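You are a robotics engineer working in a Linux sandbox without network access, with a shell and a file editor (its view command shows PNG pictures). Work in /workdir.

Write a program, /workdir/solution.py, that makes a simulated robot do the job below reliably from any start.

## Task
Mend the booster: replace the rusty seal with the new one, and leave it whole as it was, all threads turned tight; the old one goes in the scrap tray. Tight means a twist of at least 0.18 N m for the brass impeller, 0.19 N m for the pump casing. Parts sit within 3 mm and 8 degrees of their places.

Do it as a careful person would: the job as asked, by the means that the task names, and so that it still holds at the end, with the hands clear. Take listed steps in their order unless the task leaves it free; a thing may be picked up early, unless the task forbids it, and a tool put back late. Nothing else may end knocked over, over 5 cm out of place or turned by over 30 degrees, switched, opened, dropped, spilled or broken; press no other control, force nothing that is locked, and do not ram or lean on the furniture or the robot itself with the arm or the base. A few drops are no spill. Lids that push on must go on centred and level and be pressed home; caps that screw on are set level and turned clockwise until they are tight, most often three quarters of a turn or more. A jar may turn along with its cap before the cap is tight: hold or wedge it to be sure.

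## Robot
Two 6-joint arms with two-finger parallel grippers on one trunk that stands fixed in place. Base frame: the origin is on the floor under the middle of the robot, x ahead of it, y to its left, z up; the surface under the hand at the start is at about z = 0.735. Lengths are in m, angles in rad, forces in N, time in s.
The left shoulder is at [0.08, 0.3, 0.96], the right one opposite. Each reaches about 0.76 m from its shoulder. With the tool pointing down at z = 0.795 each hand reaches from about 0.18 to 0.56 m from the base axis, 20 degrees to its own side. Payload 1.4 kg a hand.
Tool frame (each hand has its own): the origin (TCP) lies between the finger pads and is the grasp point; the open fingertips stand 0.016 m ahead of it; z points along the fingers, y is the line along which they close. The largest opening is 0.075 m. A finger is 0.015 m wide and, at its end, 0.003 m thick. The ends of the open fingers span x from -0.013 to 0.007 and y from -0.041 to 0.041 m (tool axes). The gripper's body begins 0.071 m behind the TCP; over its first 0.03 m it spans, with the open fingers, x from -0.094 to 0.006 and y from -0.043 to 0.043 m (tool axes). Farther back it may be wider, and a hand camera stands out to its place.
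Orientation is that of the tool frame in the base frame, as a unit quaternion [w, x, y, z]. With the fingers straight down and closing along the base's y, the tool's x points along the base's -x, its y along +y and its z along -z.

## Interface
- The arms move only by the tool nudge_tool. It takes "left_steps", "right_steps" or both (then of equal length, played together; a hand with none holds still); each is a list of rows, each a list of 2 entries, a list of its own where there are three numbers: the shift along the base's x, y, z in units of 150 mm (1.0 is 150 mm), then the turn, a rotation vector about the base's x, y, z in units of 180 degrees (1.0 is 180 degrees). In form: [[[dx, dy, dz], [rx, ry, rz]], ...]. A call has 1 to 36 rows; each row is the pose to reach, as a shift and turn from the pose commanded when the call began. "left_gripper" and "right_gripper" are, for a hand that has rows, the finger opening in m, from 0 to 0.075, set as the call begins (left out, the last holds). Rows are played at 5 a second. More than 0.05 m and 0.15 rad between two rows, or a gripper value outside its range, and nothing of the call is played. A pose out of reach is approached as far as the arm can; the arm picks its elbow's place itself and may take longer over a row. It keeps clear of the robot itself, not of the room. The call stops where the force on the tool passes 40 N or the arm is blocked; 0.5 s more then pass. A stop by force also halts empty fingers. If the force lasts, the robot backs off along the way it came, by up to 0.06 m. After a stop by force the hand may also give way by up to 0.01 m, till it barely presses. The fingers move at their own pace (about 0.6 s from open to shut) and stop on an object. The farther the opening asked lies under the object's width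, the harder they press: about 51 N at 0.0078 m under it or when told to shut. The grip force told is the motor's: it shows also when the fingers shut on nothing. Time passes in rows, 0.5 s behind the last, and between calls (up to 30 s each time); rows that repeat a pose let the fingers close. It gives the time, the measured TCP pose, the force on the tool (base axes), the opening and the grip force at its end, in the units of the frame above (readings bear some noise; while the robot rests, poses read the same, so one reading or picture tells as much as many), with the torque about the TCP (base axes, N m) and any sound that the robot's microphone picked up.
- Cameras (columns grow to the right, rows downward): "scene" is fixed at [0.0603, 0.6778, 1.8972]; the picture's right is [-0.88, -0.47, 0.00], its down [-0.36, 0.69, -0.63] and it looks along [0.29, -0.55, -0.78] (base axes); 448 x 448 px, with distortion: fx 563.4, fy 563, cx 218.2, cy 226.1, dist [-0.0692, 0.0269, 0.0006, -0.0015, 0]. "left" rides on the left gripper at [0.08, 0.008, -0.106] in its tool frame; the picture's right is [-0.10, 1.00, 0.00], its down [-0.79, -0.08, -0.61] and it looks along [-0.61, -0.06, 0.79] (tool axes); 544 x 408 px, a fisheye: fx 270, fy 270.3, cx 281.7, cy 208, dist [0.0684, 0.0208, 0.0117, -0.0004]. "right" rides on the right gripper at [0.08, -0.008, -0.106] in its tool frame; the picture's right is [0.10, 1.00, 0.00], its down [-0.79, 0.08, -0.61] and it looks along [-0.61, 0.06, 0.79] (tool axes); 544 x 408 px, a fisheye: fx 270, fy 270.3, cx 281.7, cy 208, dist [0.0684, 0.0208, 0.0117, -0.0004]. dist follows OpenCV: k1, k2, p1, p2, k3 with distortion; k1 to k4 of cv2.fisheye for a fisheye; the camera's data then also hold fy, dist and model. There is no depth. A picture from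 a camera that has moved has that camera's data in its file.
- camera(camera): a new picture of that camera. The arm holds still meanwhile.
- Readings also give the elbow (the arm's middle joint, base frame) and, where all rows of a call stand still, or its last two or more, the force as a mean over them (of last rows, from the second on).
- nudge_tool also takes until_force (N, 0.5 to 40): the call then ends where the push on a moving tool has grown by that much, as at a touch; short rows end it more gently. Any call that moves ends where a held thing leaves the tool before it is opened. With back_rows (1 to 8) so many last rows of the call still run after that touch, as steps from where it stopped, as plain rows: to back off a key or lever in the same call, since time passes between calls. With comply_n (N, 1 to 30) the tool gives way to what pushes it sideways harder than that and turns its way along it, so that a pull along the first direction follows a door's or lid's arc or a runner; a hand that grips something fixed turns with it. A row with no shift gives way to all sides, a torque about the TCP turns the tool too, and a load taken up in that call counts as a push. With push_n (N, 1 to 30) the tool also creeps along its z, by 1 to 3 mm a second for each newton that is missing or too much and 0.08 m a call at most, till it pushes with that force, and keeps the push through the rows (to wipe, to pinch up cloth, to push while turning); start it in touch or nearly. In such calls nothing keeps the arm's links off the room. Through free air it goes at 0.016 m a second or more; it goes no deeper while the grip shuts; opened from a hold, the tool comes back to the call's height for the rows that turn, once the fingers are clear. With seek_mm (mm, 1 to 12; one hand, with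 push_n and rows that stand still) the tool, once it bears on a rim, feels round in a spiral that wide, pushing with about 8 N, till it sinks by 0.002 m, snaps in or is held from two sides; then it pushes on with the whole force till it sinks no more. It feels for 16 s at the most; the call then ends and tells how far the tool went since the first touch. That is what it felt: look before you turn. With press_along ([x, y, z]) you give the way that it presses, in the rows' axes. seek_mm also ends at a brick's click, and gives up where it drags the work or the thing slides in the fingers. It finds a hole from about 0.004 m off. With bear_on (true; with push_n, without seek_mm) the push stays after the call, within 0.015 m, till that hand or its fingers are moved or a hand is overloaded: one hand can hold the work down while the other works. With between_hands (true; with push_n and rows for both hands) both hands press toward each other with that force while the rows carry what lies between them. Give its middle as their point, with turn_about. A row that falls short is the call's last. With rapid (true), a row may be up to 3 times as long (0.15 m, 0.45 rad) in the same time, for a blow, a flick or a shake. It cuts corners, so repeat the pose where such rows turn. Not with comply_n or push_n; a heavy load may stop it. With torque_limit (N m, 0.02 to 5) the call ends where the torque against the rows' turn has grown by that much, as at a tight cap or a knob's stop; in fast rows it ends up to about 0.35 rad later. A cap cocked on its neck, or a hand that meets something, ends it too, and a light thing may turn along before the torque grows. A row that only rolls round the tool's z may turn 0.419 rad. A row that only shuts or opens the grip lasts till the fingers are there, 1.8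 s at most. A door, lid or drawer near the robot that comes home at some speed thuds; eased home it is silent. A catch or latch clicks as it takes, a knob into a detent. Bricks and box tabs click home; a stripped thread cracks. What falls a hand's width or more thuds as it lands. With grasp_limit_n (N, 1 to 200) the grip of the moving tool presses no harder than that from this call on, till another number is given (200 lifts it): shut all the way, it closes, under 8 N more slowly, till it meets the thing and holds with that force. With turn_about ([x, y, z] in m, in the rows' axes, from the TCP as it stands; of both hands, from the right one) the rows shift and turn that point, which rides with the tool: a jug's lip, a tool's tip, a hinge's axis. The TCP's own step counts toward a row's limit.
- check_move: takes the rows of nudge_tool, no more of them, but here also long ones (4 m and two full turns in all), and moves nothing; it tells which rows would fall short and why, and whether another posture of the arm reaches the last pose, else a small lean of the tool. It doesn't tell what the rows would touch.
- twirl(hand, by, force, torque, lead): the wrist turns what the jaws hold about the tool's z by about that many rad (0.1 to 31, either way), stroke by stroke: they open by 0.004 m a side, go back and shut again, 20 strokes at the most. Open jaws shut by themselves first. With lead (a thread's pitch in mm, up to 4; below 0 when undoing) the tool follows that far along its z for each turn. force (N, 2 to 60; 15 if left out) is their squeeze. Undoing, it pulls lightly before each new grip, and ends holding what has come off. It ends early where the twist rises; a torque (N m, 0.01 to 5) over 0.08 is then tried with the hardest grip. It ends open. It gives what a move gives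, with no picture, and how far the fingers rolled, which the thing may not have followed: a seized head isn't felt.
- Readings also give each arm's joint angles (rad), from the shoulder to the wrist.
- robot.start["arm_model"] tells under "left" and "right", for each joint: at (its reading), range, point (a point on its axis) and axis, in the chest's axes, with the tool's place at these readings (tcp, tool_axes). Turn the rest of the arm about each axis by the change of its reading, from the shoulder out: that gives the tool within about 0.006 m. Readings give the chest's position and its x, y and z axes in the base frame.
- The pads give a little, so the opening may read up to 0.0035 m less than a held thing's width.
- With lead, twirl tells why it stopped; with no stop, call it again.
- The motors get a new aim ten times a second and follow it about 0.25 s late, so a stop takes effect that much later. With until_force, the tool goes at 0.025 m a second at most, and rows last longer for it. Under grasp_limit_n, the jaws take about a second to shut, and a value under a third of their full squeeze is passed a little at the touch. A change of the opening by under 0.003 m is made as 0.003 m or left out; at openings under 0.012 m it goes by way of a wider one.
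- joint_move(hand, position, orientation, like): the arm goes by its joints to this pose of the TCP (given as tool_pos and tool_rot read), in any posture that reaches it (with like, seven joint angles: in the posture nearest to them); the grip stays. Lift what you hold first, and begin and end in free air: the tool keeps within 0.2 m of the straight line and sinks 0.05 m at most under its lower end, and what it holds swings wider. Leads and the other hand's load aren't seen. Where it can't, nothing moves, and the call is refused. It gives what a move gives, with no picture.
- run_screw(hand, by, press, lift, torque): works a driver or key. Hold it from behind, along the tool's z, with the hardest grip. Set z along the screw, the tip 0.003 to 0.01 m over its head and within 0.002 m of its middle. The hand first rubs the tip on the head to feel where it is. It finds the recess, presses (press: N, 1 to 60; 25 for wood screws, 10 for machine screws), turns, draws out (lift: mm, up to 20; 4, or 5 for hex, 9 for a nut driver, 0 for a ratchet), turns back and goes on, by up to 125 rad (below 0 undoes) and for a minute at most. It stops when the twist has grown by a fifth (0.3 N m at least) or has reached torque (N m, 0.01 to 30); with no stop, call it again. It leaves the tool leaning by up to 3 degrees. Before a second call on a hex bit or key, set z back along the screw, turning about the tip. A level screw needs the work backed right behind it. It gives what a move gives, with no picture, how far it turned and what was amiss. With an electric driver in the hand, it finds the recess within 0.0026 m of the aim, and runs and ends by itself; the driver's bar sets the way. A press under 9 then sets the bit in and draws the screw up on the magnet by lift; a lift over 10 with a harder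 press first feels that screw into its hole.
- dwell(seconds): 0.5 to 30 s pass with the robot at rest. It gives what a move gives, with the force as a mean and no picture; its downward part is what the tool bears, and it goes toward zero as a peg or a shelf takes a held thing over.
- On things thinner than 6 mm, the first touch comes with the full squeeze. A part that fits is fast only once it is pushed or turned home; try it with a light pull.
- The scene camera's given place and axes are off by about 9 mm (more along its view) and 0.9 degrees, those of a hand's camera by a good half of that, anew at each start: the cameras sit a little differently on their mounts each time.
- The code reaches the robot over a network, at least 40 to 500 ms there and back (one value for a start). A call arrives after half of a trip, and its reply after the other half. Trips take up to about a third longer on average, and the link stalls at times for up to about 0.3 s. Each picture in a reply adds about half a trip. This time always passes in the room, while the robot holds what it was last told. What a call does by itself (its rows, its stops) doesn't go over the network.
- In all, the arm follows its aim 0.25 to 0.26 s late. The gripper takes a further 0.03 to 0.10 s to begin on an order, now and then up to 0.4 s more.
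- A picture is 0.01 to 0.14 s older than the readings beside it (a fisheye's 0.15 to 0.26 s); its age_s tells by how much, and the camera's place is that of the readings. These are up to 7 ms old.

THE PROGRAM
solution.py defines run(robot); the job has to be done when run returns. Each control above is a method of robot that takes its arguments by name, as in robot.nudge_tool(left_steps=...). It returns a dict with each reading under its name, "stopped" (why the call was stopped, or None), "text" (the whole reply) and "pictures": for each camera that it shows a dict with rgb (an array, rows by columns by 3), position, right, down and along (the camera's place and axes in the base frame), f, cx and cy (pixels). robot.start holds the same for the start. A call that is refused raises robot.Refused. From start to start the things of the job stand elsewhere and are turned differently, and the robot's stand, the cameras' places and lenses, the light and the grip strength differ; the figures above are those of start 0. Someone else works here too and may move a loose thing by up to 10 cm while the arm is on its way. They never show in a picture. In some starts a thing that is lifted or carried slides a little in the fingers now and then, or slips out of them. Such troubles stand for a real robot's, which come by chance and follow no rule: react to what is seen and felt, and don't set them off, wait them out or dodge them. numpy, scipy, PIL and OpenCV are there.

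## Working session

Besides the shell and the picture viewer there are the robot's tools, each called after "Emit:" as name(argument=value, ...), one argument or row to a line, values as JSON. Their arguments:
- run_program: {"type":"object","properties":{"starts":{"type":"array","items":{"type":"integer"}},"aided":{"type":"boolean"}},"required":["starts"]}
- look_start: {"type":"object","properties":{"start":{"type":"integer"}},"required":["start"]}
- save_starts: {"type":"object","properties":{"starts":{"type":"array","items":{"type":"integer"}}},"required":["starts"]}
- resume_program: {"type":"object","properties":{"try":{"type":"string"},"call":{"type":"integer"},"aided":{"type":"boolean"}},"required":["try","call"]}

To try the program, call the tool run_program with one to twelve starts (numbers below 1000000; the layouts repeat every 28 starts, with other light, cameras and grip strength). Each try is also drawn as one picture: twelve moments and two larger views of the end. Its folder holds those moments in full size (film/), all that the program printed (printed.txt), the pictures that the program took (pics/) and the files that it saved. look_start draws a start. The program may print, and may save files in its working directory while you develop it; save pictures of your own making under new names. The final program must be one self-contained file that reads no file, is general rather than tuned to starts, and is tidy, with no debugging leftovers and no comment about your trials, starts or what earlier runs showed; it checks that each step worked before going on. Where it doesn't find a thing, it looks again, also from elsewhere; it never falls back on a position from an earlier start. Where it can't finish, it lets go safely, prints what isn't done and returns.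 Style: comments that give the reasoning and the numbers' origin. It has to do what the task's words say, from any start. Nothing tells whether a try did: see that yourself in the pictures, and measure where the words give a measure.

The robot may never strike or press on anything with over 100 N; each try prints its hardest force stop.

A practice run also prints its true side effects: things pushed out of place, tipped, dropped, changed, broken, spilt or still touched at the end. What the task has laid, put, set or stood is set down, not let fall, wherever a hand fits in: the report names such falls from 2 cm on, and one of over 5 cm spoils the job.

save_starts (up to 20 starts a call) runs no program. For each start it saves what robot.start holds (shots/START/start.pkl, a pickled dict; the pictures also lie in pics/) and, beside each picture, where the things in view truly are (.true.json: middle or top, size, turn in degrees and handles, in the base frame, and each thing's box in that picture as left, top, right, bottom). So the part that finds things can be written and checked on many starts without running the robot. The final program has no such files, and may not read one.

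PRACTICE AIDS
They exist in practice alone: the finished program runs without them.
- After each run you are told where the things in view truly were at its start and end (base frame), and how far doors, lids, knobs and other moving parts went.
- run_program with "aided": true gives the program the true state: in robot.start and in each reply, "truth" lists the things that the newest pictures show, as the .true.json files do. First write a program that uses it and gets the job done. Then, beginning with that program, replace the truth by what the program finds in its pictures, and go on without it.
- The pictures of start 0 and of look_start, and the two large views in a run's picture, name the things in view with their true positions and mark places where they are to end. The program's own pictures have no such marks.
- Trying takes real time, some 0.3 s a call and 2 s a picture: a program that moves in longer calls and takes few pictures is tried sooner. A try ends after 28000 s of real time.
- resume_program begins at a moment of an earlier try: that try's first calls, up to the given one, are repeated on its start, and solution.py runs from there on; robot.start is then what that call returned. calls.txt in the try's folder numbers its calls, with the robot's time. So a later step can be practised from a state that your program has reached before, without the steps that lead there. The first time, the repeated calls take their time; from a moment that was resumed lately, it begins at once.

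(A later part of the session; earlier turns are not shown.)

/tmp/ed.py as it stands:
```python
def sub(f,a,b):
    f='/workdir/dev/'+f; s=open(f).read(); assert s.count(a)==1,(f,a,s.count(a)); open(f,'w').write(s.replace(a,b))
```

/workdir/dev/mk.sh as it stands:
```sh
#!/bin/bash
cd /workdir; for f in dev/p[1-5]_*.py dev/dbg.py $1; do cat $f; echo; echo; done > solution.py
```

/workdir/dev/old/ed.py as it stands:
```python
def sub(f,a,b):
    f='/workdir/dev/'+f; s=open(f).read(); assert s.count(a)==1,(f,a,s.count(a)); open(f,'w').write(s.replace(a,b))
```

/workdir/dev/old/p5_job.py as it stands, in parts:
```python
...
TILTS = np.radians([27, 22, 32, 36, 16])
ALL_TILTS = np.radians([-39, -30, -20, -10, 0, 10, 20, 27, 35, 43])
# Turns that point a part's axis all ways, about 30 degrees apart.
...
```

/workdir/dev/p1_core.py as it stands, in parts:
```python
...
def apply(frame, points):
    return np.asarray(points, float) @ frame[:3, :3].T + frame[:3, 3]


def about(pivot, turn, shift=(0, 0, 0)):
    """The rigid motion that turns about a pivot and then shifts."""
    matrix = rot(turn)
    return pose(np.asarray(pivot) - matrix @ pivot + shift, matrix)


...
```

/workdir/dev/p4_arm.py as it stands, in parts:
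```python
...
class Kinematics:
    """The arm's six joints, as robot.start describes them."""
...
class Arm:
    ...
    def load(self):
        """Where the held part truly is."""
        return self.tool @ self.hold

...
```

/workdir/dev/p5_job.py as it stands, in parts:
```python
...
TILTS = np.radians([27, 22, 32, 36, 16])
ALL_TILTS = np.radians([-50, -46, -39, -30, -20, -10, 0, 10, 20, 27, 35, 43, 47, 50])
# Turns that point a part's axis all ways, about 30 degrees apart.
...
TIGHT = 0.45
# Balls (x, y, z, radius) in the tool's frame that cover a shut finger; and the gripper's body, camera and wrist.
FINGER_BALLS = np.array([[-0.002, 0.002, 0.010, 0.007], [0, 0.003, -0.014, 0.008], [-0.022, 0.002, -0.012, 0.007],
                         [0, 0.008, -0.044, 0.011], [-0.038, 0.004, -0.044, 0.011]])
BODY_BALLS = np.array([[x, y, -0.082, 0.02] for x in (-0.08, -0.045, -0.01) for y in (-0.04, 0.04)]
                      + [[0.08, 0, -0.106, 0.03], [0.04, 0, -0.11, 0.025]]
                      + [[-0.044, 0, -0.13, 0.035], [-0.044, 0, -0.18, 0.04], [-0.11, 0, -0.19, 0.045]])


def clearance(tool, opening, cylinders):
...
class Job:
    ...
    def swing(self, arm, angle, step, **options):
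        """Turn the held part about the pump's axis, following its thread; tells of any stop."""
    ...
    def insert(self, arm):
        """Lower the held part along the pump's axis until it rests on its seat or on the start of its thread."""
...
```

Emit:
run_program(
  starts=[9,10,11,34,49,13],
  aided=true,
)

```text
start 9: the program ran to its end; ended at 410 s after 206 calls; force stops 0; side effects: none; picture: runs/038_start9/film.png
truly, at the start (base frame, m): new seal middle [0.339, 0.241, 0.757], turned -37.0 degrees; pump casing middle [0.482, 0.05, 0.876], turned -90.0 degrees; scrap tray top [0.552, -0.205, 0.751], turned -90.0 degrees; scrap tray middle [0.552, -0.205, 0.759], turned -90.0 degrees; booster pump body middle [0.489, 0.05, 0.808], turned -90.0 degrees; seal repair kit board middle [0.482, 0.05, 0.757], turned -90.0 degrees; seal repair leaflet middle [0.787, 0.171, 0.868], turned -91.0 degrees
truly, at the end (base frame, m): new seal middle [0.339, 0.241, 0.757], turned -37.0 degrees; white diffuser middle [0.671, 0.29, 0.765], turned 179.0 degrees; brass impeller middle [0.482, 0.05, 0.866], turned -90.0 degrees; pump casing middle [0.503, 0.35, 0.783], turned 42.0 degrees; rusty seal middle [0.482, 0.05, 0.849], turned -90.0 degrees; scrap tray top [0.552, -0.205, 0.751], turned -90.0 degrees; scrap tray middle [0.552, -0.205, 0.759], turned -90.0 degrees; booster pump body middle [0.489, 0.05, 0.808], turned -90.0 degrees; seal repair kit board middle [0.482, 0.05, 0.757], turned -90.0 degrees
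Stopped: no hand gets at the diffuser.
Not done: take off the diffuser; take off the impeller; scrap the rusty seal; fit the new seal; fit the impeller; fit the diffuser; fit the casing.
 206  409.6 TRUTH casing [21.0 300.0 783.0] t0 y42.0 | diffuser [189.0 240.0 765.0] t90 y179.0 | impeller [0.0 0.0 866.0] t0 y-90.0 | rusty seal [0.0 0.0 849.0] t0 y-90.0 | new seal [-143.0 191.0 757.0] t0 y-37.0
78 DROP casing [-4.5 -1.0 895.9] row 0 of 15
88 FOUND casing ON PUMP 1.09 views 2
137 DROP diffuser [1.0 42.3 889.1] row 2 of 10
149 FOUND diffuser [178.4 242.4 775.1] lean [94.9] [-84.8] err [-10.6 2.4 10.1] ttilt 90 tyaw 179.0 1.00 views 3
149 TROUBLE no hand gets at the diffuser
157 FOUND diffuser [181.2 240.7 772.7] lean [91.2] [-89.2] err [-7.8 0.7 7.7] ttilt 90 tyaw 179.0 0.95 views 2
157 TROUBLE no hand gets at the diffuser
165 FOUND diffuser [184.4 243.7 770.3] lean [94.5] [-85.3] err [-4.6 3.7 5.3] ttilt 90 tyaw 179.0 1.01 views 2
165 TROUBLE no hand gets at the diffuser
173 FOUND diffuser [181.5 243.0 772.5] lean [94.4] [-84.9] err [-7.5 3.0 7.5] ttilt 90 tyaw 179.0 0.97 views 2
173 TROUBLE no hand gets at the diffuser
183 FOUND diffuser [178.2 251.6 776.1] lean [89.3] [86.5] err [-10.8 11.6 11.1] ttilt 90 tyaw 179.0 0.89 views 3
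183 TROUBLE no hand gets at the diffuser
193 FOUND diffuser [181.5 243.1 772.6] lean [93.9] [-84.7] err [-7.5 3.1 7.6] ttilt 90 tyaw 179.0 1.04 views 3
193 TROUBLE no hand gets at the diffuser
201 FOUND diffuser [178.0 242.4 775.2] lean [95.2] [-84.7] err [-11.0 2.4 10.2] ttilt 90 tyaw 179.0 0.97 views 2
calls 206 pics 53 t 409.6 cpu 97

start 10: the program ran to its end; ended at 1459 s after 709 calls; force stops 0; side effects: none; picture: runs/038_start10/film.png
truly, at the start (base frame, m): new seal middle [0.299, 0.125, 0.757], turned 78.0 degrees; pump casing middle [0.432, -0.1, 0.876], turned -90.0 degrees; scrap tray top [0.502, -0.355, 0.751], turned -90.0 degrees; scrap tray middle [0.502, -0.355, 0.759], turned -90.0 degrees; booster pump body middle [0.439, -0.1, 0.808], turned -90.0 degrees; seal repair kit board middle [0.432, -0.1, 0.757], turned -90.0 degrees; seal repair leaflet middle [0.791, -0.187, 0.868], turned -88.0 degrees
truly, at the end (base frame, m): white diffuser middle [0.432, -0.1, 0.863], turned 111.0 degrees; brass impeller middle [0.432, -0.1, 0.866], turned -71.0 degrees; pump casing middle [0.432, -0.1, 0.876], turned -62.0 degrees; rusty seal middle [0.506, -0.358, 0.761], turned -128.0 degrees; scrap tray top [0.502, -0.355, 0.751], turned -90.0 degrees; scrap tray middle [0.502, -0.355, 0.759], turned -90.0 degrees; booster pump body middle [0.439, -0.1, 0.808], turned -90.0 degrees; seal repair kit board middle [0.432, -0.1, 0.757], turned -90.0 degrees
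The seal is replaced and both threads are tight.
 709 1459.3 TRUTH casing [0.0 0.0 876.0] t0 y-62.0 | diffuser [0.0 0.0 863.0] t0 y111.0 | impeller [0.0 0.0 866.0] t0 y-71.0 | rusty seal [74.0 -258.0 761.0] t0 y-128.0 | new seal [0.0 0.0 849.0] t0 y63.0
73 DROP casing [-4.2 -0.9 894.9] row 0 of 15
83 FOUND casing [-1.4 -1.3 876.9] lean [5.9] [-144.8] err [3.6 2.7 -2.1] ttilt 7 tyaw -61.0 1.05 views 2
126 DROP diffuser [-16.2 -13.2 891.3] row 1 of 9
136 FOUND diffuser [-89.8 -57.9 771.0] lean [180.0] [0.0] err [-0.8 0.1 0.0] ttilt 180 tyaw -11.0 1.24 views 2
262 DROP impeller [-4.2 -2.0 896.0] row 0 of 13
273 FOUND impeller [-11.7 -7.9 865.5] lean [50.2] [-143.0] err [0.3 0.1 -0.5] ttilt 51 tyaw -60.0 1.17 views 2
calls 709 pics 101 t 1459.3 cpu 54

start 11: the program ran to its end; ended at 1944 s after 1028 calls; force stops 0; side effects: none; picture: runs/038_start11/film.png
truly, at the start (base frame, m): new seal middle [0.293, 0.047, 0.757], turned -14.0 degrees; brass impeller middle [0.432, -0.05, 0.866], turned -90.0 degrees; pump casing middle [0.432, -0.05, 0.876], turned -90.0 degrees; scrap tray top [0.502, -0.305, 0.751], turned -90.0 degrees; scrap tray middle [0.502, -0.305, 0.759], turned -90.0 degrees; booster pump body middle [0.439, -0.05, 0.808], turned -90.0 degrees; seal repair kit board middle [0.432, -0.05, 0.757], turned -90.0 degrees
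truly, at the end (base frame, m): white diffuser middle [0.433, -0.05, 0.863], turned 128.0 degrees; brass impeller middle [0.433, -0.049, 0.866], turned 15.0 degrees; pump casing middle [0.433, -0.049, 0.876], turned -56.0 degrees; rusty seal middle [0.51, -0.307, 0.761], turned -125.0 degrees; scrap tray top [0.502, -0.305, 0.751], turned -90.0 degrees; scrap tray middle [0.502, -0.305, 0.759], turned -90.0 degrees; booster pump body middle [0.44, -0.049, 0.808], turned -90.0 degrees; seal repair kit board middle [0.432, -0.05, 0.757], turned -90.0 degrees
The seal is replaced and both threads are tight.
1028 1944.3 TRUTH casing [1.0 1.0 876.0] t0 y-56.0 | diffuser [1.0 0.0 863.0] t0 y128.0 | impeller [1.0 1.0 866.0] t0 y15.0 | rusty seal [78.0 -257.0 761.0] t0 y-125.0 | new seal [1.0 1.0 849.0] t0 y-12.0
78 DROP casing [-11.4 -21.1 900.2] row 1 of 15
90 FOUND casing [-134.9 -166.0 783.3] lean [94.2] [60.3] err [1.1 1.0 -3.7] ttilt 90 tyaw -30.0 1.05 views 3
102 FOUND casing [-134.1 -167.3 782.1] lean [96.0] [58.8] err [1.9 -0.3 -4.9] ttilt 90 tyaw -30.0 1.07 views 2
156 DROP diffuser [-5.5 -44.5 889.7] row 2 of 16
166 FOUND diffuser [-16.8 -167.6 768.2] lean [86.7] [128.8] err [6.2 3.4 -9.8] ttilt 90 tyaw 37.0 1.01 views 2
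261 TROUBLE the diffuser can't be gripped
325 FOUND diffuser [-21.9 -172.0 776.2] lean [90.9] [128.2] err [1.1 -1.0 -1.8] ttilt 90 tyaw 37.0 0.98 views 2
406 TROUBLE the diffuser can't be gripped
563 DROP impeller [29.3 -27.0 900.5] row 2 of 9
581 FOUND impeller [70.0 -75.3 754.0] lean [180.0] [0.0] err [3.0 0.7 -3.0] ttilt 168 tyaw 136.0 0.96 views 5
calls 1028 pics 143 t 1944.3 cpu 107

start 34: the program ran to its end; ended at 1380 s after 700 calls; force stops 0; side effects: none; picture: runs/038_start34/film.png
truly, at the start (base frame, m): new seal middle [0.276, 0.113, 0.757], turned -8.0 degrees; pump casing middle [0.382, -0.05, 0.876], turned -90.0 degrees; scrap tray top [0.452, -0.305, 0.751], turned -90.0 degrees; scrap tray middle [0.452, -0.305, 0.759], turned -90.0 degrees; booster pump body middle [0.389, -0.05, 0.808], turned -90.0 degrees; seal repair kit board middle [0.382, -0.05, 0.757], turned -90.0 degrees; seal repair leaflet middle [0.698, 0.02, 0.868], turned -81.0 degrees
truly, at the end (base frame, m): white diffuser middle [0.382, -0.049, 0.863], turned 111.0 degrees; brass impeller middle [0.382, -0.05, 0.866], turned -29.0 degrees; pump casing middle [0.382, -0.05, 0.876], turned 69.0 degrees; rusty seal middle [0.457, -0.304, 0.761], turned -127.0 degrees; scrap tray top [0.452, -0.305, 0.751], turned -90.0 degrees; scrap tray middle [0.452, -0.305, 0.759], turned -90.0 degrees; booster pump body middle [0.389, -0.05, 0.808], turned -90.0 degrees; seal repair kit board middle [0.382, -0.05, 0.757], turned -90.0 degrees
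The seal is replaced and both threads are tight.
 700 1379.7 TRUTH casing [0.0 0.0 876.0] t0 y69.0 | diffuser [0.0 1.0 863.0] t0 y111.0 | impeller [0.0 0.0 866.0] t0 y-29.0 | rusty seal [75.0 -254.0 761.0] t0 y-127.0 | new seal [1.0 0.0 849.0] t0 y-11.0
77 DROP casing [-14.4 -44.2 900.0] row 2 of 16
89 FOUND casing [-12.6 -289.2 786.9] lean [87.5] [62.8] err [1.4 -0.2 -0.1] ttilt 90 tyaw 151.0 0.88 views 3
140 DROP diffuser [-1.5 -1.8 886.5] row 0 of 9
151 FOUND diffuser [-77.0 -44.0 770.9] lean [169.8] [57.3] err [2.0 3.0 -0.1] ttilt 180 tyaw -35.0 1.30 views 2
278 DROP impeller [-0.3 -2.3 896.3] row 0 of 7
288 FOUND impeller [-8.6 -11.7 868.0] lean [51.4] [-133.5] err [1.4 -0.7 2.0] ttilt 53 tyaw -50.0 1.19 views 2
573 BLOCKED at 0.847 [1.0 -1.0 846.5]
calls 700 pics 102 t 1379.7 cpu 57

start 49: the program ran to its end; ended at 1482 s after 777 calls; force stops 0; side effects: none; picture: runs/038_start49/film.png
truly, at the start (base frame, m): new seal middle [0.232, 0.133, 0.757], turned 78.0 degrees; pump casing middle [0.382, -0.05, 0.876], turned -90.0 degrees; scrap tray top [0.452, -0.305, 0.751], turned -90.0 degrees; scrap tray middle [0.452, -0.305, 0.759], turned -90.0 degrees; booster pump body middle [0.389, -0.05, 0.808], turned -90.0 degrees; seal repair kit board middle [0.382, -0.05, 0.757], turned -90.0 degrees
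truly, at the end (base frame, m): new seal middle [0.383, -0.05, 0.849], turned 109.0 degrees; white diffuser middle [0.383, -0.05, 0.863], turned -125.0 degrees; brass impeller middle [0.382, -0.05, 0.866], turned 100.0 degrees; pump casing middle [0.382, -0.05, 0.876], turned 7.0 degrees; rusty seal middle [0.456, -0.306, 0.761], turned -129.0 degrees; scrap tray top [0.453, -0.305, 0.751], turned -90.0 degrees; scrap tray middle [0.453, -0.305, 0.759], turned -90.0 degrees; booster pump body middle [0.389, -0.05, 0.808], turned -90.0 degrees; seal repair kit board middle [0.382, -0.05, 0.757], turned -90.0 degrees
The seal is replaced and both threads are tight.
 777 1482.3 TRUTH casing [0.0 0.0 876.0] t0 y7.0 | diffuser [1.0 0.0 863.0] t0 y-125.0 | impeller [0.0 0.0 866.0] t0 y100.0 | rusty seal [74.0 -256.0 761.0] t0 y-129.0 | new seal [1.0 0.0 849.0] t0 y109.0
81 DROP casing [-15.0 -46.3 900.0] row 2 of 16
93 FOUND casing [-12.9 -278.6 787.9] lean [88.2] [65.9] err [0.1 0.4 0.9] ttilt 90 tyaw -25.0 0.97 views 3
146 DROP diffuser [25.3 -40.9 889.7] row 2 of 9
156 FOUND diffuser [90.6 -142.7 775.8] lean [89.9] [121.3] err [2.6 -0.7 -2.2] ttilt 90 tyaw -148.0 1.17 views 2
275 DROP impeller [-18.2 -14.9 901.6] row 1 of 7
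287 FOUND impeller [-88.9 -66.1 754.0] lean [180.0] [0.0] err [2.1 -1.1 0.0] ttilt 180 tyaw -26.0 1.23 views 3
332 FOUND impeller [2.0 138.4 750.2] lean [16.0] [148.4] err [5.0 -2.6 -3.8] ttilt 0 tyaw 127.0 1.04 views 2
438 TROUBLE the impeller doesn't stay as it is gripped
480 TROUBLE the impeller doesn't stay as it is gripped
calls 777 pics 119 t 1482.3 cpu 81

start 13: the program ran to its end; ended at 1594 s after 733 calls; force stops 0; side effects: none; picture: runs/038_start13/film.png
truly, at the start (base frame, m): new seal middle [0.285, 0.133, 0.757], turned -79.0 degrees; pump casing middle [0.432, 0.0, 0.876], turned -90.0 degrees; scrap tray top [0.502, -0.255, 0.751], turned -90.0 degrees; scrap tray middle [0.502, -0.255, 0.759], turned -90.0 degrees; booster pump body middle [0.439, 0.0, 0.808], turned -90.0 degrees; seal repair kit board middle [0.432, 0.0, 0.757], turned -90.0 degrees; seal repair leaflet middle [0.772, -0.087, 0.868], turned -88.0 degrees
truly, at the end (base frame, m): white diffuser middle [0.433, 0.0, 0.863], turned -9.0 degrees; brass impeller middle [0.433, 0.0, 0.866], turned -85.0 degrees; pump casing middle [0.433, 0.0, 0.876], turned -50.0 degrees; rusty seal middle [0.504, -0.252, 0.761], turned -121.0 degrees; scrap tray top [0.502, -0.255, 0.751], turned -90.0 degrees; scrap tray middle [0.502, -0.255, 0.759], turned -90.0 degrees; booster pump body middle [0.44, 0.0, 0.808], turned -90.0 degrees; seal repair kit board middle [0.432, 0.0, 0.757], turned -90.0 degrees
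The seal is replaced and both threads are tight.
 733 1593.3 TRUTH casing [1.0 0.0 876.0] t0 y-50.0 | diffuser [1.0 0.0 863.0] t0 y-9.0 | impeller [1.0 0.0 866.0] t0 y-85.0 | rusty seal [72.0 -252.0 761.0] t0 y-121.0 | new seal [1.0 0.0 849.0] t0 y-84.0
81 DROP casing [-21.3 -44.4 895.5] row 2 of 15
93 FOUND casing [-97.2 -215.5 785.9] lean [92.2] [65.4] err [-0.2 0.5 -1.1] ttilt 90 tyaw -24.0 0.89 views 3
146 DROP diffuser [-4.6 -48.5 888.4] row 2 of 16
158 FOUND diffuser [-23.6 -136.4 771.0] lean [180.0] [0.0] err [-0.6 -0.4 0.0] ttilt 180 tyaw 77.0 1.25 views 3
283 TROUBLE the impeller slips out of the fingers
292 FOUND impeller [-4.5 -15.7 862.8] lean [49.7] [-119.8] err [2.5 -2.7 -3.2] ttilt 52 tyaw -40.0 1.15 views 2
589 BLOCKED at 0.871 [2.6 -2.0 873.5]
calls 733 pics 108 t 1593.3 cpu 66
```

```bash
cd /workdir; awk '$1>=166 && $1<=200' runs/038_start11/log.txt | grep -v "sight" | sed -E 's/ +/ /g' | cut -c1-200; echo ...;  awk '$1>=406 && $1<=470' runs/038_start11/log.txt | grep -E "plan_pick|loose|grip|lower|spot|FOUND" | sed -E 's/ +/ /g' | cut -c1-170; echo; awk '$1>=425 && $1<=500' runs/038_start49/log.txt | grep -E "plan_pick|loose|grip|spot|FOUND|TROUBLE|LOAD" | sed -E 's/ +/ /g; s/sh [0-9./]+ sur.*\| LOAD/LOAD/' | cut -c1-170
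```

```text
 166 351.9 look r [-69.0 -200.0 962.6] y10 sh 0.87/374 sur [-0.4 1.0 3.9] [0.5 -0.1 0.1] pump [0.7 1.7] [0.2]
 166 351.9 FOUND diffuser [-16.8 -167.6 768.2] lean [86.7] [128.8] err [6.2 3.4 -9.8] ttilt 90 tyaw 37.0 1.01 views 2
 166 351.9 == pick diffuser
 166 351.9 plan_pick right [117.6 -39.0]
 168 361.6 look r [-13.9 -170.0 909.3] y117 sh 0.96/236 sur [0.8 -1.2 -2.1] [-0.1 0.3 -0.3] pump [0.7 1.7] [0.2]
 168 361.6 loose diffuser [-22.6 -169.9 775.6] lean [91.7] [127.3] err [0.4 1.1 -2.4] ttilt 90 tyaw 37.0 sh 0.66 c 0.98
 171 365.3 look r [-21.9 -171.5 863.3] y116 sh 0.99/122 sur [0.1 -0.9 -0.7] [0.1 -0.3 0.1] pump [0.7 1.7] [0.2]
 171 365.3 loose diffuser [-22.9 -169.9 777.2] lean [89.4] [127.0] err [0.1 1.1 -0.8] ttilt 90 tyaw 37.0 sh 0.86 c 0.99
 180 374.7 lower False to 783.9 lag [12.1] [-0.8 -0.8 78.3] [0.5 0.7 72.4] [0.7 -0.4 65.3] [0.9 0.1 58.5] [-0.4 -1.1 50.6] [-1.3 0.0 42.9] [0.2 0.0 36.2] [0.6 0.0 34.1] [1.9 -1.2 33.3]
 181 377.1 == pick diffuser
 181 377.1 plan_pick right [115.7 -46.0]
 184 380.8 look r [-22.1 -168.7 912.4] y116 sh 0.96/235 sur [-0.1 2.4 0.9] [-0.0 0.2 0.3] pump [0.7 1.7] [0.2]
 184 380.8 loose diffuser [-22.8 -169.1 773.9] lean [91.5] [126.5] err [0.2 1.9 -4.1] ttilt 90 tyaw 37.0 sh 0.73 c 0.97
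 187 384.7 look r [-21.1 -170.0 869.9] y114 sh 0.98/132 sur [0.4 -2.6 -1.2] [0.1 -0.4 -0.4] pump [0.7 1.7] [0.2]
 187 384.7 loose diffuser [-23.0 -170.1 776.5] lean [88.2] [127.5] err [0.0 0.9 -1.5] ttilt 90 tyaw 37.0 sh 0.89 c 0.99
 189 391.0 settle 2 [-0.0 0.6 -1.8] [-0.1 0.3 -0.2]
 198 400.2 lower False to 782.7 lag [13.6] [0.9 -0.1 92.7] [0.6 -0.4 85.0] [0.6 -0.7 78.9] [0.5 0.4 71.7] [0.2 0.4 65.9] [-0.1 -0.1 59.1] [0.5 1.2 52.2] [1.6 1.6 49.2] [2.3 2.6 47.9]
 199 402.6 == pick diffuser
 199 402.6 plan_pick right [116.3 -46.0]
...
 406 734.8 TROUBLE the diffuser can't be gripped
 410 739.7 plan_pick right [116.1 -46.0]
 412 742.3 loose diffuser [-23.2 -167.6 774.2] lean [90.7] [127.3] err [-0.2 3.4 -3.8] ttilt 90 tyaw 37.0 sh 0.67 c 0.96
 415 746.3 loose diffuser [-22.9 -170.2 777.0] lean [89.4] [127.5] err [0.1 0.8 -1.0] ttilt 90 tyaw 37.0 sh 0.86 c 0.98
 425 758.6 lower False to 783.3 lag [12.5] [1.8 0.8 90.7] [-0.5 -0.4 83.8] [0.0 0.1 76.7] [-0.3 0.5 71.4] [-0.1 -0.0 63.9] [0.2 -0.3 55.4] [0.9 0.7 50.5] [1.1 1.1 49.2] [
 426 761.0 plan_pick right [-41.3 27.0]
 429 769.3 loose diffuser [-22.7 -169.0 778.2] lean [89.8] [127.5] err [0.3 2.0 0.2] ttilt 90 tyaw 37.0 sh 0.83 c 1.00
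 431 771.1 loose diffuser [-22.9 -168.6 778.1] lean [90.3] [127.3] err [0.1 2.4 0.1] ttilt 90 tyaw 37.0 sh 0.81 c 0.96
 443 787.6 lower False to 783.5 lag [19.4] [-0.1 0.8 53.6] [0.9 -0.9 46.2] [0.5 -0.5 39.1] [-0.0 0.0 35.0] [2.1 0.5 34.9] [7.1 1.8 27.0] [9.4 2.1 22.5] [10.7 3.0 19.2] [1
 444 790.2 plan_pick left [-63.9 50.0]
 448 800.6 loose diffuser [-27.1 -175.3 778.3] lean [89.9] [143.5] err [0.9 1.7 0.3] ttilt 90 tyaw 53.0 sh 0.83 c 1.00
 451 804.3 loose diffuser [-26.7 -173.8 779.2] lean [89.9] [143.1] err [1.3 3.2 1.2] ttilt 90 tyaw 53.0 sh 0.78 c 0.90
 464 823.9 lower False to 782.1 lag [9.2] [0.5 -0.3 53.6] [0.3 -0.2 48.1] [-0.5 -0.4 39.5] [0.3 -0.4 33.2] [-0.1 -0.4 26.8] [-0.4 -0.1 19.1] [0.3 -0.2 13.5] [-0.7 -0.4 6.
 465 826.5 grip True w 0.0608 pads-place [-16.7 13.6 -0.2]
 466 829.0 spot [-20.0 220.0 768.7] [101.3 -39.8]

 427 813.4 loose impeller [0.7 138.8 749.0] lean [13.3] [138.3] err [3.7 -2.2 -5.0] ttilt 0 tyaw 127.0 sh 0.68 c 0.86
 429 815.4 loose impeller [-1.9 141.1 754.0] lean [0.0] [0.0] err [1.1 0.1 0.0] ttilt 0 tyaw 127.0 sh 0.72 c 0.95
 438 830.0 grip True w 0.0505 pads-place [0.5 0.1 13.6]
 438 830.0 TROUBLE the impeller doesn't stay as it is gripped
 441 835.6 look l [-6.8 143.7 897.9] y-32 LOAD [-9.4 145.5 884.9] [1.2 -0.6] sh 0.60 c 0.68 hold [8.0 0.2 16.0] err [-0.3 1.5 0.9] ttilt 1 tyaw 127.0
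 441 835.6 spot [0.0 140.0 760.5] [-33.8 35.3]
 443 837.0 look l [-3.3 139.5 895.4] y-34 LOAD [-5.7 141.5 882.3] [1.1 -0.9] sh 0.56 c 0.72 hold [7.9 0.4 16.1] err [0.4 1.4 1.3] ttilt 1 tyaw 125.0
 445 838.9 look l [0.2 140.9 789.5] y-34 LOAD [-2.2 142.6 776.4] [0.4 -0.7] sh 0.59 c 0.78 hold [7.9 0.2 16.1] err [-0.2 1.6 0.4] ttilt 0 tyaw 125.0
 457 852.1 plan_pick right [45.0 22.0]
 461 862.8 loose impeller [1.9 138.1 754.0] lean [0.0] [0.0] err [0.9 0.1 0.0] ttilt 0 tyaw 125.0 sh 0.83 c 1.00
 463 864.9 loose impeller NONE 
 469 879.9 FOUND impeller [88.3 135.2 754.0] lean [0.0] [0.0] err [0.3 0.2 0.0] ttilt 0 tyaw 127.0 0.98 views 2
 469 879.9 plan_pick left [-33.7 27.0]
 471 885.6 loose impeller [88.9 135.4 754.0] lean [0.0] [0.0] err [0.9 0.4 0.0] ttilt 0 tyaw 127.0 sh 0.54 c 1.00
 473 887.6 loose impeller [88.9 136.5 754.0] lean [0.0] [0.0] err [0.9 1.5 0.0] ttilt 0 tyaw 127.0 sh 0.57 c 0.88
 480 900.0 grip True w 0.05 pads-place [-0.5 -0.7 14.1]
 480 900.0 TROUBLE the impeller doesn't stay as it is gripped
 483 905.4 look l [84.3 138.3 896.4] y-34 LOAD [82.5 139.6 883.9] [1.0 -0.8] sh 0.70 c 0.76 hold [5.5 0.1 17.3] err [-0.4 1.5 1.9] ttilt 1 tyaw 128.0
 483 905.4 spot [0.0 140.0 760.5] [-33.8 27.4]
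 486 908.6 look l [-1.7 141.1 895.6] y-34 LOAD [1.2 138.7 879.9] [0.9 -0.6] sh 0.54 c 0.85 hold [1.7 -0.3 22.7] err [4.3 -2.4 -1.1] ttilt 1 tyaw 128.0
 488 910.8 look l [-4.8 143.0 793.5] y-34 LOAD [-3.4 141.7 778.8] [0.2 -0.2] sh 0.62 c 0.82 hold [3.0 -0.3 21.0] err [1.7 -0.3 -1.2] ttilt 0 tyaw 128.0
 499 923.0 plan_pick right [45.0 22.0]
```

```bash
cd /workdir; cat > /tmp/bl.py <<'EOF'
exec(open('/workdir/dev/env.py').read())
import pickle
np.set_printoptions(suppress=True,precision=3,linewidth=200)
R=pickle.load(open('/workdir/runs/038_start11/replies.pkl','rb'))
k=Kinematics(R[0]['arm_model']['right'],np.array(R[0]['chest position']))
b=np.array([.432,-.05,0])
for c in (176,178,179,180,195,196,197,198):
    r=R[c]; a=np.array(r['right_joint angles'])[k.real]; F=np.eye(4); P=[]
    for p,ax,an in zip(k.points,k.axes,a-k.home): P.append(apply(F,p)-b); F=F@about(p,ax*an)
    print(c,np.degrees(a).round(),np.array(r['right_tool_pos'])-b,r['right_force'],*P[3:])
print(R[180]['text'][:300])
EOF
python3 /tmp/bl.py; grep TRUTH runs/038_start11/log.txt | sed -n 3p | cut -c1-250
```

```text
176 [ 37.  35. 109.  42. 130. -79.] [-0.021 -0.162  0.839] [-1.4, -1.0, 0.9] [-0.082 -0.031  1.01 ] [-0.058 -0.013  0.931] [-0.078 -0.057  0.91 ]
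178 [ 37.  38. 109.  40. 131. -79.] [-0.021 -0.161  0.825] [-1.1, -0.6, 0.7] [-0.08  -0.03   0.995] [-0.057 -0.012  0.917] [-0.077 -0.056  0.895]
179 [ 37.  38. 109.  40. 131. -79.] [-0.02  -0.161  0.823] [-0.9, -2.2, 2.5] [-0.081 -0.029  0.993] [-0.057 -0.012  0.914] [-0.077 -0.056  0.893]
180 [ 37.  39. 109.  39. 132. -79.] [-0.019 -0.162  0.822] [-2.5, -0.3, 4.5] [-0.081 -0.028  0.988] [-0.058 -0.011  0.909] [-0.078 -0.055  0.889]
195 [ 39.  38. 108.  45. 137. -75.] [-0.022 -0.16   0.847] [0.0, -0.3, -0.1] [-0.085 -0.017  0.998] [-0.066 -0.002  0.918] [-0.084 -0.049  0.902]
196 [ 39.  39. 108.  44. 137. -75.] [-0.022 -0.158  0.84 ] [1.2, 0.6, -0.3] [-0.086 -0.016  0.991] [-0.067 -0.     0.911] [-0.084 -0.048  0.895]
197 [ 39.  39. 108.  43. 137. -75.] [-0.02  -0.158  0.837] [-0.2, -0.8, 1.5] [-0.086 -0.016  0.99 ] [-0.066 -0.     0.91 ] [-0.083 -0.047  0.893]
198 [ 39.  40. 108.  42. 137. -75.] [-0.02  -0.157  0.836] [-1.9, -2.3, 3.3] [-0.085 -0.016  0.988] [-0.065  0.     0.908] [-0.082 -0.047  0.891]
t: 374.7
left_tool_pos: [0.3295, 0.3529, 0.9875]
left_tool_rot: [0.064, 0.018, 0.998, -0.011]
left_force: [-0.3, 0.2, -0.2]
left_ft_torque: [0.03, -0.01, 0.03]
left_width: 0.0749
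left_finger_force: 0.1
left_joint angles: [-0.187, 0.061, 0.0, 1.719, 1.241, 1.524, -0.22]
left_elbow: [0.0951, 0.307, 1.
 261  482.4 TRUTH casing [-84.0 -210.0 783.0] t0 y-120.0 | diffuser [-23.0 -171.0 778.0] t90 y37.0 | impeller [0.0 0.0 866.0] t0 y-94.0 | rusty seal [0.0 0.0 849.0] t0 y-90.0 | new seal [-139.0 97.0 757.0] t0 y-14.0
```

```bash
cd /workdir; sed -n 1,200p dev/replay.py | cut -c1-220 | head -60; grep -h " tray " runs/038_*/log.txt | cut -c1-120 | head -12
```

```text
# exec after env.py: replay(folder, upto) runs the job on recorded replies and returns the Job at call `upto`
class Done(BaseException): pass
class Replay:
    def __init__(s,folder,upto=None):
        s.reps=pickle.load(open(folder+'/replies.pkl','rb')); s.k=0; s.upto=upto
        files=sorted(glob.glob(folder+'/pics/*.png'),key=lambda f:int(os.path.basename(f).split('_')[0])); files=[f for f in files if not os.path.basename(f).startswith('000_')]
        s.files={}
        for k,r in enumerate(s.reps[1:],1):
            if r['pictures']: s.files[k]=files.pop(0)
        s.start=s.reps[0]
        for c,p in s.start['pictures'].items():
            if os.path.exists(f'{folder}/pics/000_{c}.png'): p['rgb']=cv2.imread(f'{folder}/pics/000_{c}.png')[...,::-1].copy()
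    def get(s,k):
        r=dict(s.reps[k])
        if r['pictures']: r['pictures']={c:dict(p,rgb=cv2.imread(s.files[k])[...,::-1].copy()) for c,p in r['pictures'].items()}
        return r
    def next(s,pic):
        if s.k==s.upto or s.k+1>=len(s.reps): raise Done
        s.k+=1; r=s.get(s.k)
        if bool(r['pictures'])!=pic: print('replay diverges at',s.k); raise Done
        return r
    def nudge_tool(s,**k): return s.next(False)
    def camera(s,**k): return s.next(True)
def replay(folder,upto=None):
    r=Replay(folder,upto); j=Job(r)
    try: j.mend()
    except Done: pass
    except (Trouble,Slipped) as e: print('ended',repr(e),r.k)
    r.upto=None
    return j,r
def logpics(folder):
    """(call, arm, Picture-data, truth) of every picture of a run"""
    r=Replay(folder); return r
def old_job(folder,upto):
    """replay with the run's own code; returns (namespace, job, replay)"""
    ns={}; src=open(folder+'/solution.py').read().split('import pickle, traceback')[0]; exec(compile(src,folder,'exec'),ns)
    r=Replay(folder,upto); j=ns['Job'](r)
    try: j.mend()
    except Done: pass
    except Exception as e: print('ended',repr(e),r.k)
    return ns,j,r
def harvest(folder):
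    """every look of a run: picture data, camera pose in the world, hand state, truth"""
    ns={}; src=open(folder+'/solution.py').read().split('import pickle, traceback')[0]; exec(compile(src,folder,'exec'),ns)
    r=Replay(folder); out=[]; J=ns['Job']; look=J.look; T={}
    def spy(j,arm,*a,**k):
        rec=dict(k=r.k+1,arm=arm.name,side=arm.side,mount=arm.mount.copy(),wood=arm.wood.copy(),width=arm.width,before=arm.tool,hold0=arm.hold.copy(),part=arm.part and arm.part.name,stack=j.stack(),folder=folder,strained
        try: p=look(j,arm,*a,**k); rec['ok']=True; return p
        finally:
            for q in r.reps[max(0,r.k-3):r.k+1]:
                for t in q.get('truth') or []:
                    if 'centre' in t: T[t['name']]=t
            if r.k in r.files:
                rec.update(tool=arm.tool,hold=arm.hold.copy(),pump=j.pump.copy(),truth=dict(T),file=r.files[r.k],data=r.reps[r.k]['pictures'][arm.name]); out.append(rec)
    J.look=spy
    for t in r.reps[0].get('truth') or []:
        if 'centre' in t: T[t['name']]=t
    try: J(r).mend()
    except Done: pass
   2    3.1 tray True [ 0.0756 -0.2575  0.747 ] [0.502, -0.355, 0.759]
 325  694.8     tray True [ 0.0708 -0.2573  0.747 ] [0.502, -0.355, 0.759]
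   2    3.1 tray True [ 0.0743 -0.2568  0.747 ] [0.502, -0.305, 0.759]
 641 1216.0     tray True [ 0.0706 -0.256   0.747 ] [0.502, -0.305, 0.759]
   2    3.3 tray True [ 0.0738 -0.257   0.747 ] [0.502, -0.255, 0.759]
 343  791.8     tray True [ 0.0704 -0.2546  0.747 ] [0.502, -0.255, 0.759]
   2    3.1 tray True [ 0.074 -0.256  0.747] [0.452, -0.305, 0.759]
 335  695.8     tray True [ 0.0712 -0.2553  0.747 ] [0.452, -0.305, 0.759]
   2    3.1 tray True [ 0.0737 -0.2561  0.747 ] [0.452, -0.305, 0.759]
 349  715.5     tray True [ 0.0718 -0.2551  0.747 ] [0.453, -0.305, 0.759]
   4    5.3 tray True [ 0.0755 -0.2575  0.747 ] [0.552, -0.205, 0.759]
```

```bash
cd /workdir; for s in 10 11 34; do awk '/take_off rusty/{f=1} /put_on new/{f=0} f' runs/038_start$s/log.txt | awk '/put_down/{g=1} g' | sed -E 's/ +/ /g; s/ pump .*\| LOAD/ LOAD/' | cut -c1-220; done
```

```text
 325 694.8 == put_down right 
 327 696.4 look r [69.2 -255.0 898.1] y-7 sh 0.98/128 sur [0.2 -0.1 -0.5] [0.0 0.1 -0.1] LOAD [68.9 -254.8 882.8] [1.0 -0.4] sh 0.63 c 0.86 hold [4.6 0.1 20.8] err [-0.9 -1.9 0.8] ttilt 3 tyaw -127.0
 329 698.7 look r [72.5 -254.5 800.9] y-7 sh 0.97/67 sur [1.0 1.0 0.6] [-0.1 0.1 0.0] LOAD [71.5 -254.2 786.1] [1.2 -0.2] sh 0.62 c 0.82 hold [5.1 0.2 20.0] err [-1.3 -0.2 1.1] ttilt 2 tyaw -127.0
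 337 708.1 lower False to 749.0 lag [8.1] [0.2 0.5 31.3] [-0.4 1.1 27.1] [-0.6 -0.8 21.2] [-0.1 -0.9 15.9] [0.8 -0.4 11.6] [-0.4 -0.5 6.9] [1.4 -0.4 3.2] [1.9 -0.2 3.0]
 641 1216.0 == put_down right 
 643 1217.3 look r [72.4 -251.7 896.1] y-1 sh 0.98/144 sur [0.1 0.7 -0.4] [0.1 0.0 0.0] LOAD [71.4 -251.5 879.9] [0.0 -0.2] sh 0.61 c 0.79 hold [5.7 0.0 21.3] err [-0.6 0.5 1.9] ttilt 2 tyaw -125.0
 645 1219.3 look r [74.8 -251.8 796.5] y-1 sh 0.97/73 sur [1.0 0.2 -0.2] [-0.1 0.1 -0.1] LOAD [74.1 -251.7 780.2] [-0.5 -0.0] sh 0.61 c 0.77 hold [5.6 -0.0 21.5] err [0.0 0.3 1.2] ttilt 1 tyaw -125.0
 654 1228.7 lower False to 749.0 lag [7.6] [-0.1 3.0 25.7] [-1.9 -0.6 18.1] [1.5 -1.1 14.7] [0.2 -0.7 10.3] [-2.1 -0.1 3.5] [3.1 0.2 3.3] [5.0 0.2 2.8] [4.9 0.4 2.6] [4.8 0.0 2.4]
 335 695.8 == put_down right 
 337 697.2 look r [70.1 -255.1 897.5] y-1 sh 0.98/140 sur [0.0 -0.2 -0.5] [-0.1 0.1 -0.0] LOAD [69.1 -254.8 880.9] [0.5 -0.1] sh 0.63 c 0.79 hold [5.9 0.2 21.7] err [1.2 -0.8 0.9] ttilt 2 tyaw -128.0
 339 699.4 look r [70.3 -257.3 798.8] y-1 sh 0.98/69 sur [-0.5 -1.5 0.1] [-0.1 -0.2 -0.0] LOAD [69.4 -257.0 782.1] [-0.4 0.1] sh 0.61 c 0.79 hold [6.0 0.2 21.6] err [0.4 -1.0 0.1] ttilt 1 tyaw -128.0
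 347 708.5 lower False to 749.0 lag [6.8] [-1.4 -1.2 27.7] [-1.0 -0.4 21.8] [0.1 -0.8 17.1] [1.5 0.6 12.4] [1.4 -0.0 7.3] [1.1 0.6 3.9] [2.4 0.2 2.6] [4.1 0.1 2.6]
```

```bash
cd /workdir; python3 - <<'EOF'
import sys; sys.path.insert(0,'/tmp')
from ed import sub
sub('p5_job.py','''                      + [[0.08, 0, -0.106, 0.03], [0.04, 0, -0.11, 0.025]]
                      + [[-0.044, 0, -0.13, 0.035], [-0.044, 0, -0.18, 0.04], [-0.11, 0, -0.19, 0.045]])
''','''                      + [[0.08, 0, -0.106, 0.03], [0.04, 0, -0.11, 0.025]]
                      + [[-0.044, 0, -0.13, 0.035], [-0.044, 0, -0.18, 0.04]]
                      + [[x, y, -0.19, 0.045] for x, y in ((-0.11, 0), (-0.044, -0.066), (-0.044, 0.066))])
''')
sub('p5_job.py','''# Balls (x, y, z, radius) in the tool's frame that cover a shut finger; and the gripper's body, camera and wrist.
''','''# Balls (x, y, z, radius) in the tool's frame that cover a shut finger; and the gripper's body, its camera, its neck,
# and the wrist's motor on each of the sides to which it can swing.
''')
sub('p5_job.py','[-50, -46, -39, -30,','[-39, -30,')
EOF
(timeout 560 python3 /tmp/plan.py | cut -c1-210); dev/mk.sh
```

```text
0 [0.432 0.   ] r t27 w132 | [-0.1 -0.3] 0 -0 | [-0.06 -0.18] 1 -0 | [-0.1 -0.1] -14 -0 | rusty True | l 18 t27 r26  | r -48 t36 r22  | r 1 t27 r25  | r 0 t27 r79  0s
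1 [ 0.432 -0.05 ] r t27 w132 | [-0.1 -0.3] -1 -0 | [-0.1  -0.18] -14 -0 | [ 0.1  -0.12] -4 -0 | rusty True | l 2 t27 r28  | r -4 t27 r31  | r -14 t27 r27  | r -1 t27 r84  0s
2 [0.382 0.05 ] l t27 w132 | [-0.08  0.32] -5 -0 | [0.   0.22] 5 -0 | [0.08 0.14] 15 -0 | rusty True | l 66 t16 r16  | l 4 t22 r24  | l 5 t27 r26  | l -5 t27 r58  0s
3 [0.432 0.05 ] l t27 w132 | [0.06 0.3 ] 5 -0 | [-0.1  0.3] 1 -0 | [0.04 0.16] 1 -0 | rusty True | l 3 t27 r27  | l 1 t27 r42  | l 1 t27 r76  | l 5 t27 r63  0s
4 [0.432 0.   ] r t27 w132 | [-0.1 -0.3] -0 -0 | [-0.06 -0.18] 1 -0 | [-0.1 -0.1] -14 -0 | rusty True | l -14 t27 r61  | r -48 t36 r22  | r 1 t27 r25  | r -0 t27 r79  0s
5 [ 0.432 -0.1  ] r t27 w132 | [-0.1 -0.3] -2 -0 | [-0.1  -0.18] -4 -0 | [ 0.1  -0.12] 2 -0 | rusty True | l 3 t27 r29  | r 2 t27 r31  | r -4 t27 r27  | r -2 t27 r90  0s
6 [ 0.382 -0.05 ] r t27 w132 | [-0.08 -0.32] 5 -0 | [-0.08 -0.18] 18 -0 | [ 0.1  -0.12] -17 -0 | rusty True | l -94 t27 r22  | r 5 t22 r28  | r 6 t22 r39  | r 5 t27 r58  0s
7 [0.432 0.   ] r t27 w132 | [-0.1 -0.3] -0 -0 | [-0.06 -0.18] 1 -0 | [-0.1 -0.1] -14 -0 | rusty True | l -3 t27 r50  | r -48 t36 r22  | r 1 t27 r25  | r -0 t27 r79  0s
8 [ 0.332 -0.1  ] r t27 w132 | [-0.04 -0.32] -6 -0 | [-0.04 -0.22] -51 -0 | [ 0.1  -0.12] -1 -0 | rusty True | l -4 t27 r27  | r -1 t27 r26  | r -51 t27 r24  | r -6 t27 r51  1s
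9 [0.482 0.05 ] l t27 w132 | [-0.1  0.3] 2 -0 | [0.   0.22] 15 -0 | [0.08 0.14] 12 -0 | rusty True | l 1 t27 r38  | l 1 t22 r24  | l 15 t27 r26  | l 2 t27 r84  0s
10 [ 0.432 -0.1  ] r t27 w132 | [-0.1 -0.3] -2 -0 | [-0.1  -0.18] -4 -0 | [ 0.1  -0.12] 2 -0 | rusty True | l 3 t27 r69  | r 2 t27 r31  | r -4 t27 r27  | r -2 t27 r90  0s
11 [ 0.432 -0.05 ] r t27 w132 | [-0.1 -0.3] -1 -0 | [-0.1  -0.18] -14 -0 | [ 0.1  -0.12] -4 -0 | rusty True | l 2 t27 r66  | r -4 t27 r31  | r -14 t27 r27  | r -1 t27 r84  0s
12 [0.482 0.1  ] l t27 w132 | [-0.1  0.3] 5 -0 | [0.   0.22] 9 -0 | [0.08 0.14] 7 -0 | rusty True | l -3 t27 r43  | l 7 t27 r26  | l 9 t27 r26  | l 5 t27 r90  0s
13 [0.432 0.   ] r t27 w132 | [-0.1 -0.3] 0 -0 | [-0.06 -0.18] 1 -0 | [-0.1 -0.1] -14 -0 | rusty True | l -8 t27 r51  | r -48 t36 r22  | r 1 t27 r25  | r 0 t27 r79  0s
14 [ 0.382 -0.05 ] r t27 w132 | [-0.08 -0.32] 5 -0 | [-0.08 -0.18] 18 -0 | [ 0.1  -0.12] -17 -0 | rusty True | l 14 t27 r25  | r 5 t22 r28  | r 6 t22 r39  | r 5 t27 r58  0s
15 [0.482 0.05 ] l t27 w132 | [-0.08  0.32] -0 -0 | [0.06 0.28] 19 -0 | [0.06 0.14] 2 -0 | rusty True | l 5 t27 r28  | l 2 t27 r28  | l 19 t27 r26  | l -0 t27 r58  0s
16 [0.382 0.05 ] l t27 w132 | [0.08 0.32] 1 -0 | [0.08 0.2 ] 7 -0 | [-0.06  0.26] -13 -0 | rusty True | l 5 t27 r42  | l -2 t22 r39  | l 7 t27 r27  | l 1 t27 r52  0s
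17 [0.382 0.05 ] l t27 w132 | [0.1 0.3] 4 -0 | [0.08 0.18] -1 -0 | [-0.06  0.26] -13 -0 | rusty True | l -1 t27 r24  | l -2 t22 r39  | l -1 t27 r27  | l 4 t27 r77  0s
18 [0.382 0.05 ] l t27 w132 | [0.08 0.32] 1 -0 | [0.   0.22] 5 -0 | [0.08 0.14] 15 -0 | rusty True | l -9 t27 r17  | l 4 t22 r24  | l 5 t27 r45  | l 1 t27 r52  0s
19 [ 0.432 -0.05 ] r t27 w132 | [-0.1 -0.3] -1 -0 | [-0.1  -0.18] -14 -0 | [ 0.1  -0.12] -4 -0 | rusty True | l -1 t27 r52  | r -4 t27 r31  | r -14 t27 r27  | r -1 t27 r84  0s
20 [0.382 0.05 ] l t27 w132 | [0.08 0.32] 1 -0 | [0.   0.22] 5 -0 | [0.08 0.14] 15 -0 | rusty True | l -44 t27 r39  | l 4 t22 r24  | l 5 t27 r45  | l 1 t27 r52  0s
21 [ 0.382 -0.05 ] r t27 w132 | [-0.08 -0.32] 5 -0 | [-0.08 -0.18] 18 -0 | [ 0.1  -0.12] -17 -0 | rusty True | l -35 t27 r46  | r 5 t22 r28  | r 6 t22 r39  | r 5 t27 r58  0s
22 [0.432 0.   ] r t27 w132 | [-0.1 -0.3] -0 -0 | [-0.06 -0.18] 1 -0 | [-0.1 -0.1] -14 -0 | rusty True | l 52 t27 r27  | r -48 t36 r22  | r 1 t27 r25  | r -0 t27 r79  0s
23 [0.382 0.1  ] l t27 w132 | [-0.1  0.3] 21 -0 | [0.1 0.2] 0 -0 | [0.1  0.32] 18 -0 | rusty True | l 3 t27 r48  | l 7 t22 r25  | l 0 t27 r58  | l 21 t27 r104  0s
24 [ 0.482 -0.1  ] r t27 w132 | [-0.1 -0.3] -5 -0 | [-0.1  -0.18] -4 -0 | [ 0.1  -0.12] 3 -0 | rusty True | l 4 t32 r27  | r 3 t27 r31  | r -4 t27 r27  | r -5 t27 r90  0s
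25 [ 0.432 -0.1  ] r t27 w132 | [-0.1 -0.3] -2 -0 | [-0.1  -0.18] -4 -0 | [ 0.1  -0.12] 2 -0 | rusty True | l -0 t27 r37  | r 2 t27 r31  | r -4 t27 r27  | r -2 t27 r90  0s
26 [0.382 0.05 ] l t27 w132 | [0.08 0.32] 1 -0 | [0.08 0.2 ] 7 -0 | [-0.02  0.24] 2 -0 | rusty True | l -11 t27 r24  | l 2 t27 r42  | l 7 t27 r27  | l 1 t27 r52  0s
27 [ 0.432 -0.05 ] r t27 w132 | [-0.1 -0.3] -1 -0 | [-0.1  -0.18] -14 -0 | [ 0.1  -0.12] -4 -0 | rusty True | l -58 t27 r17  | r -4 t27 r31  | r -14 t27 r27  | r -1 t27 r84  0s
```

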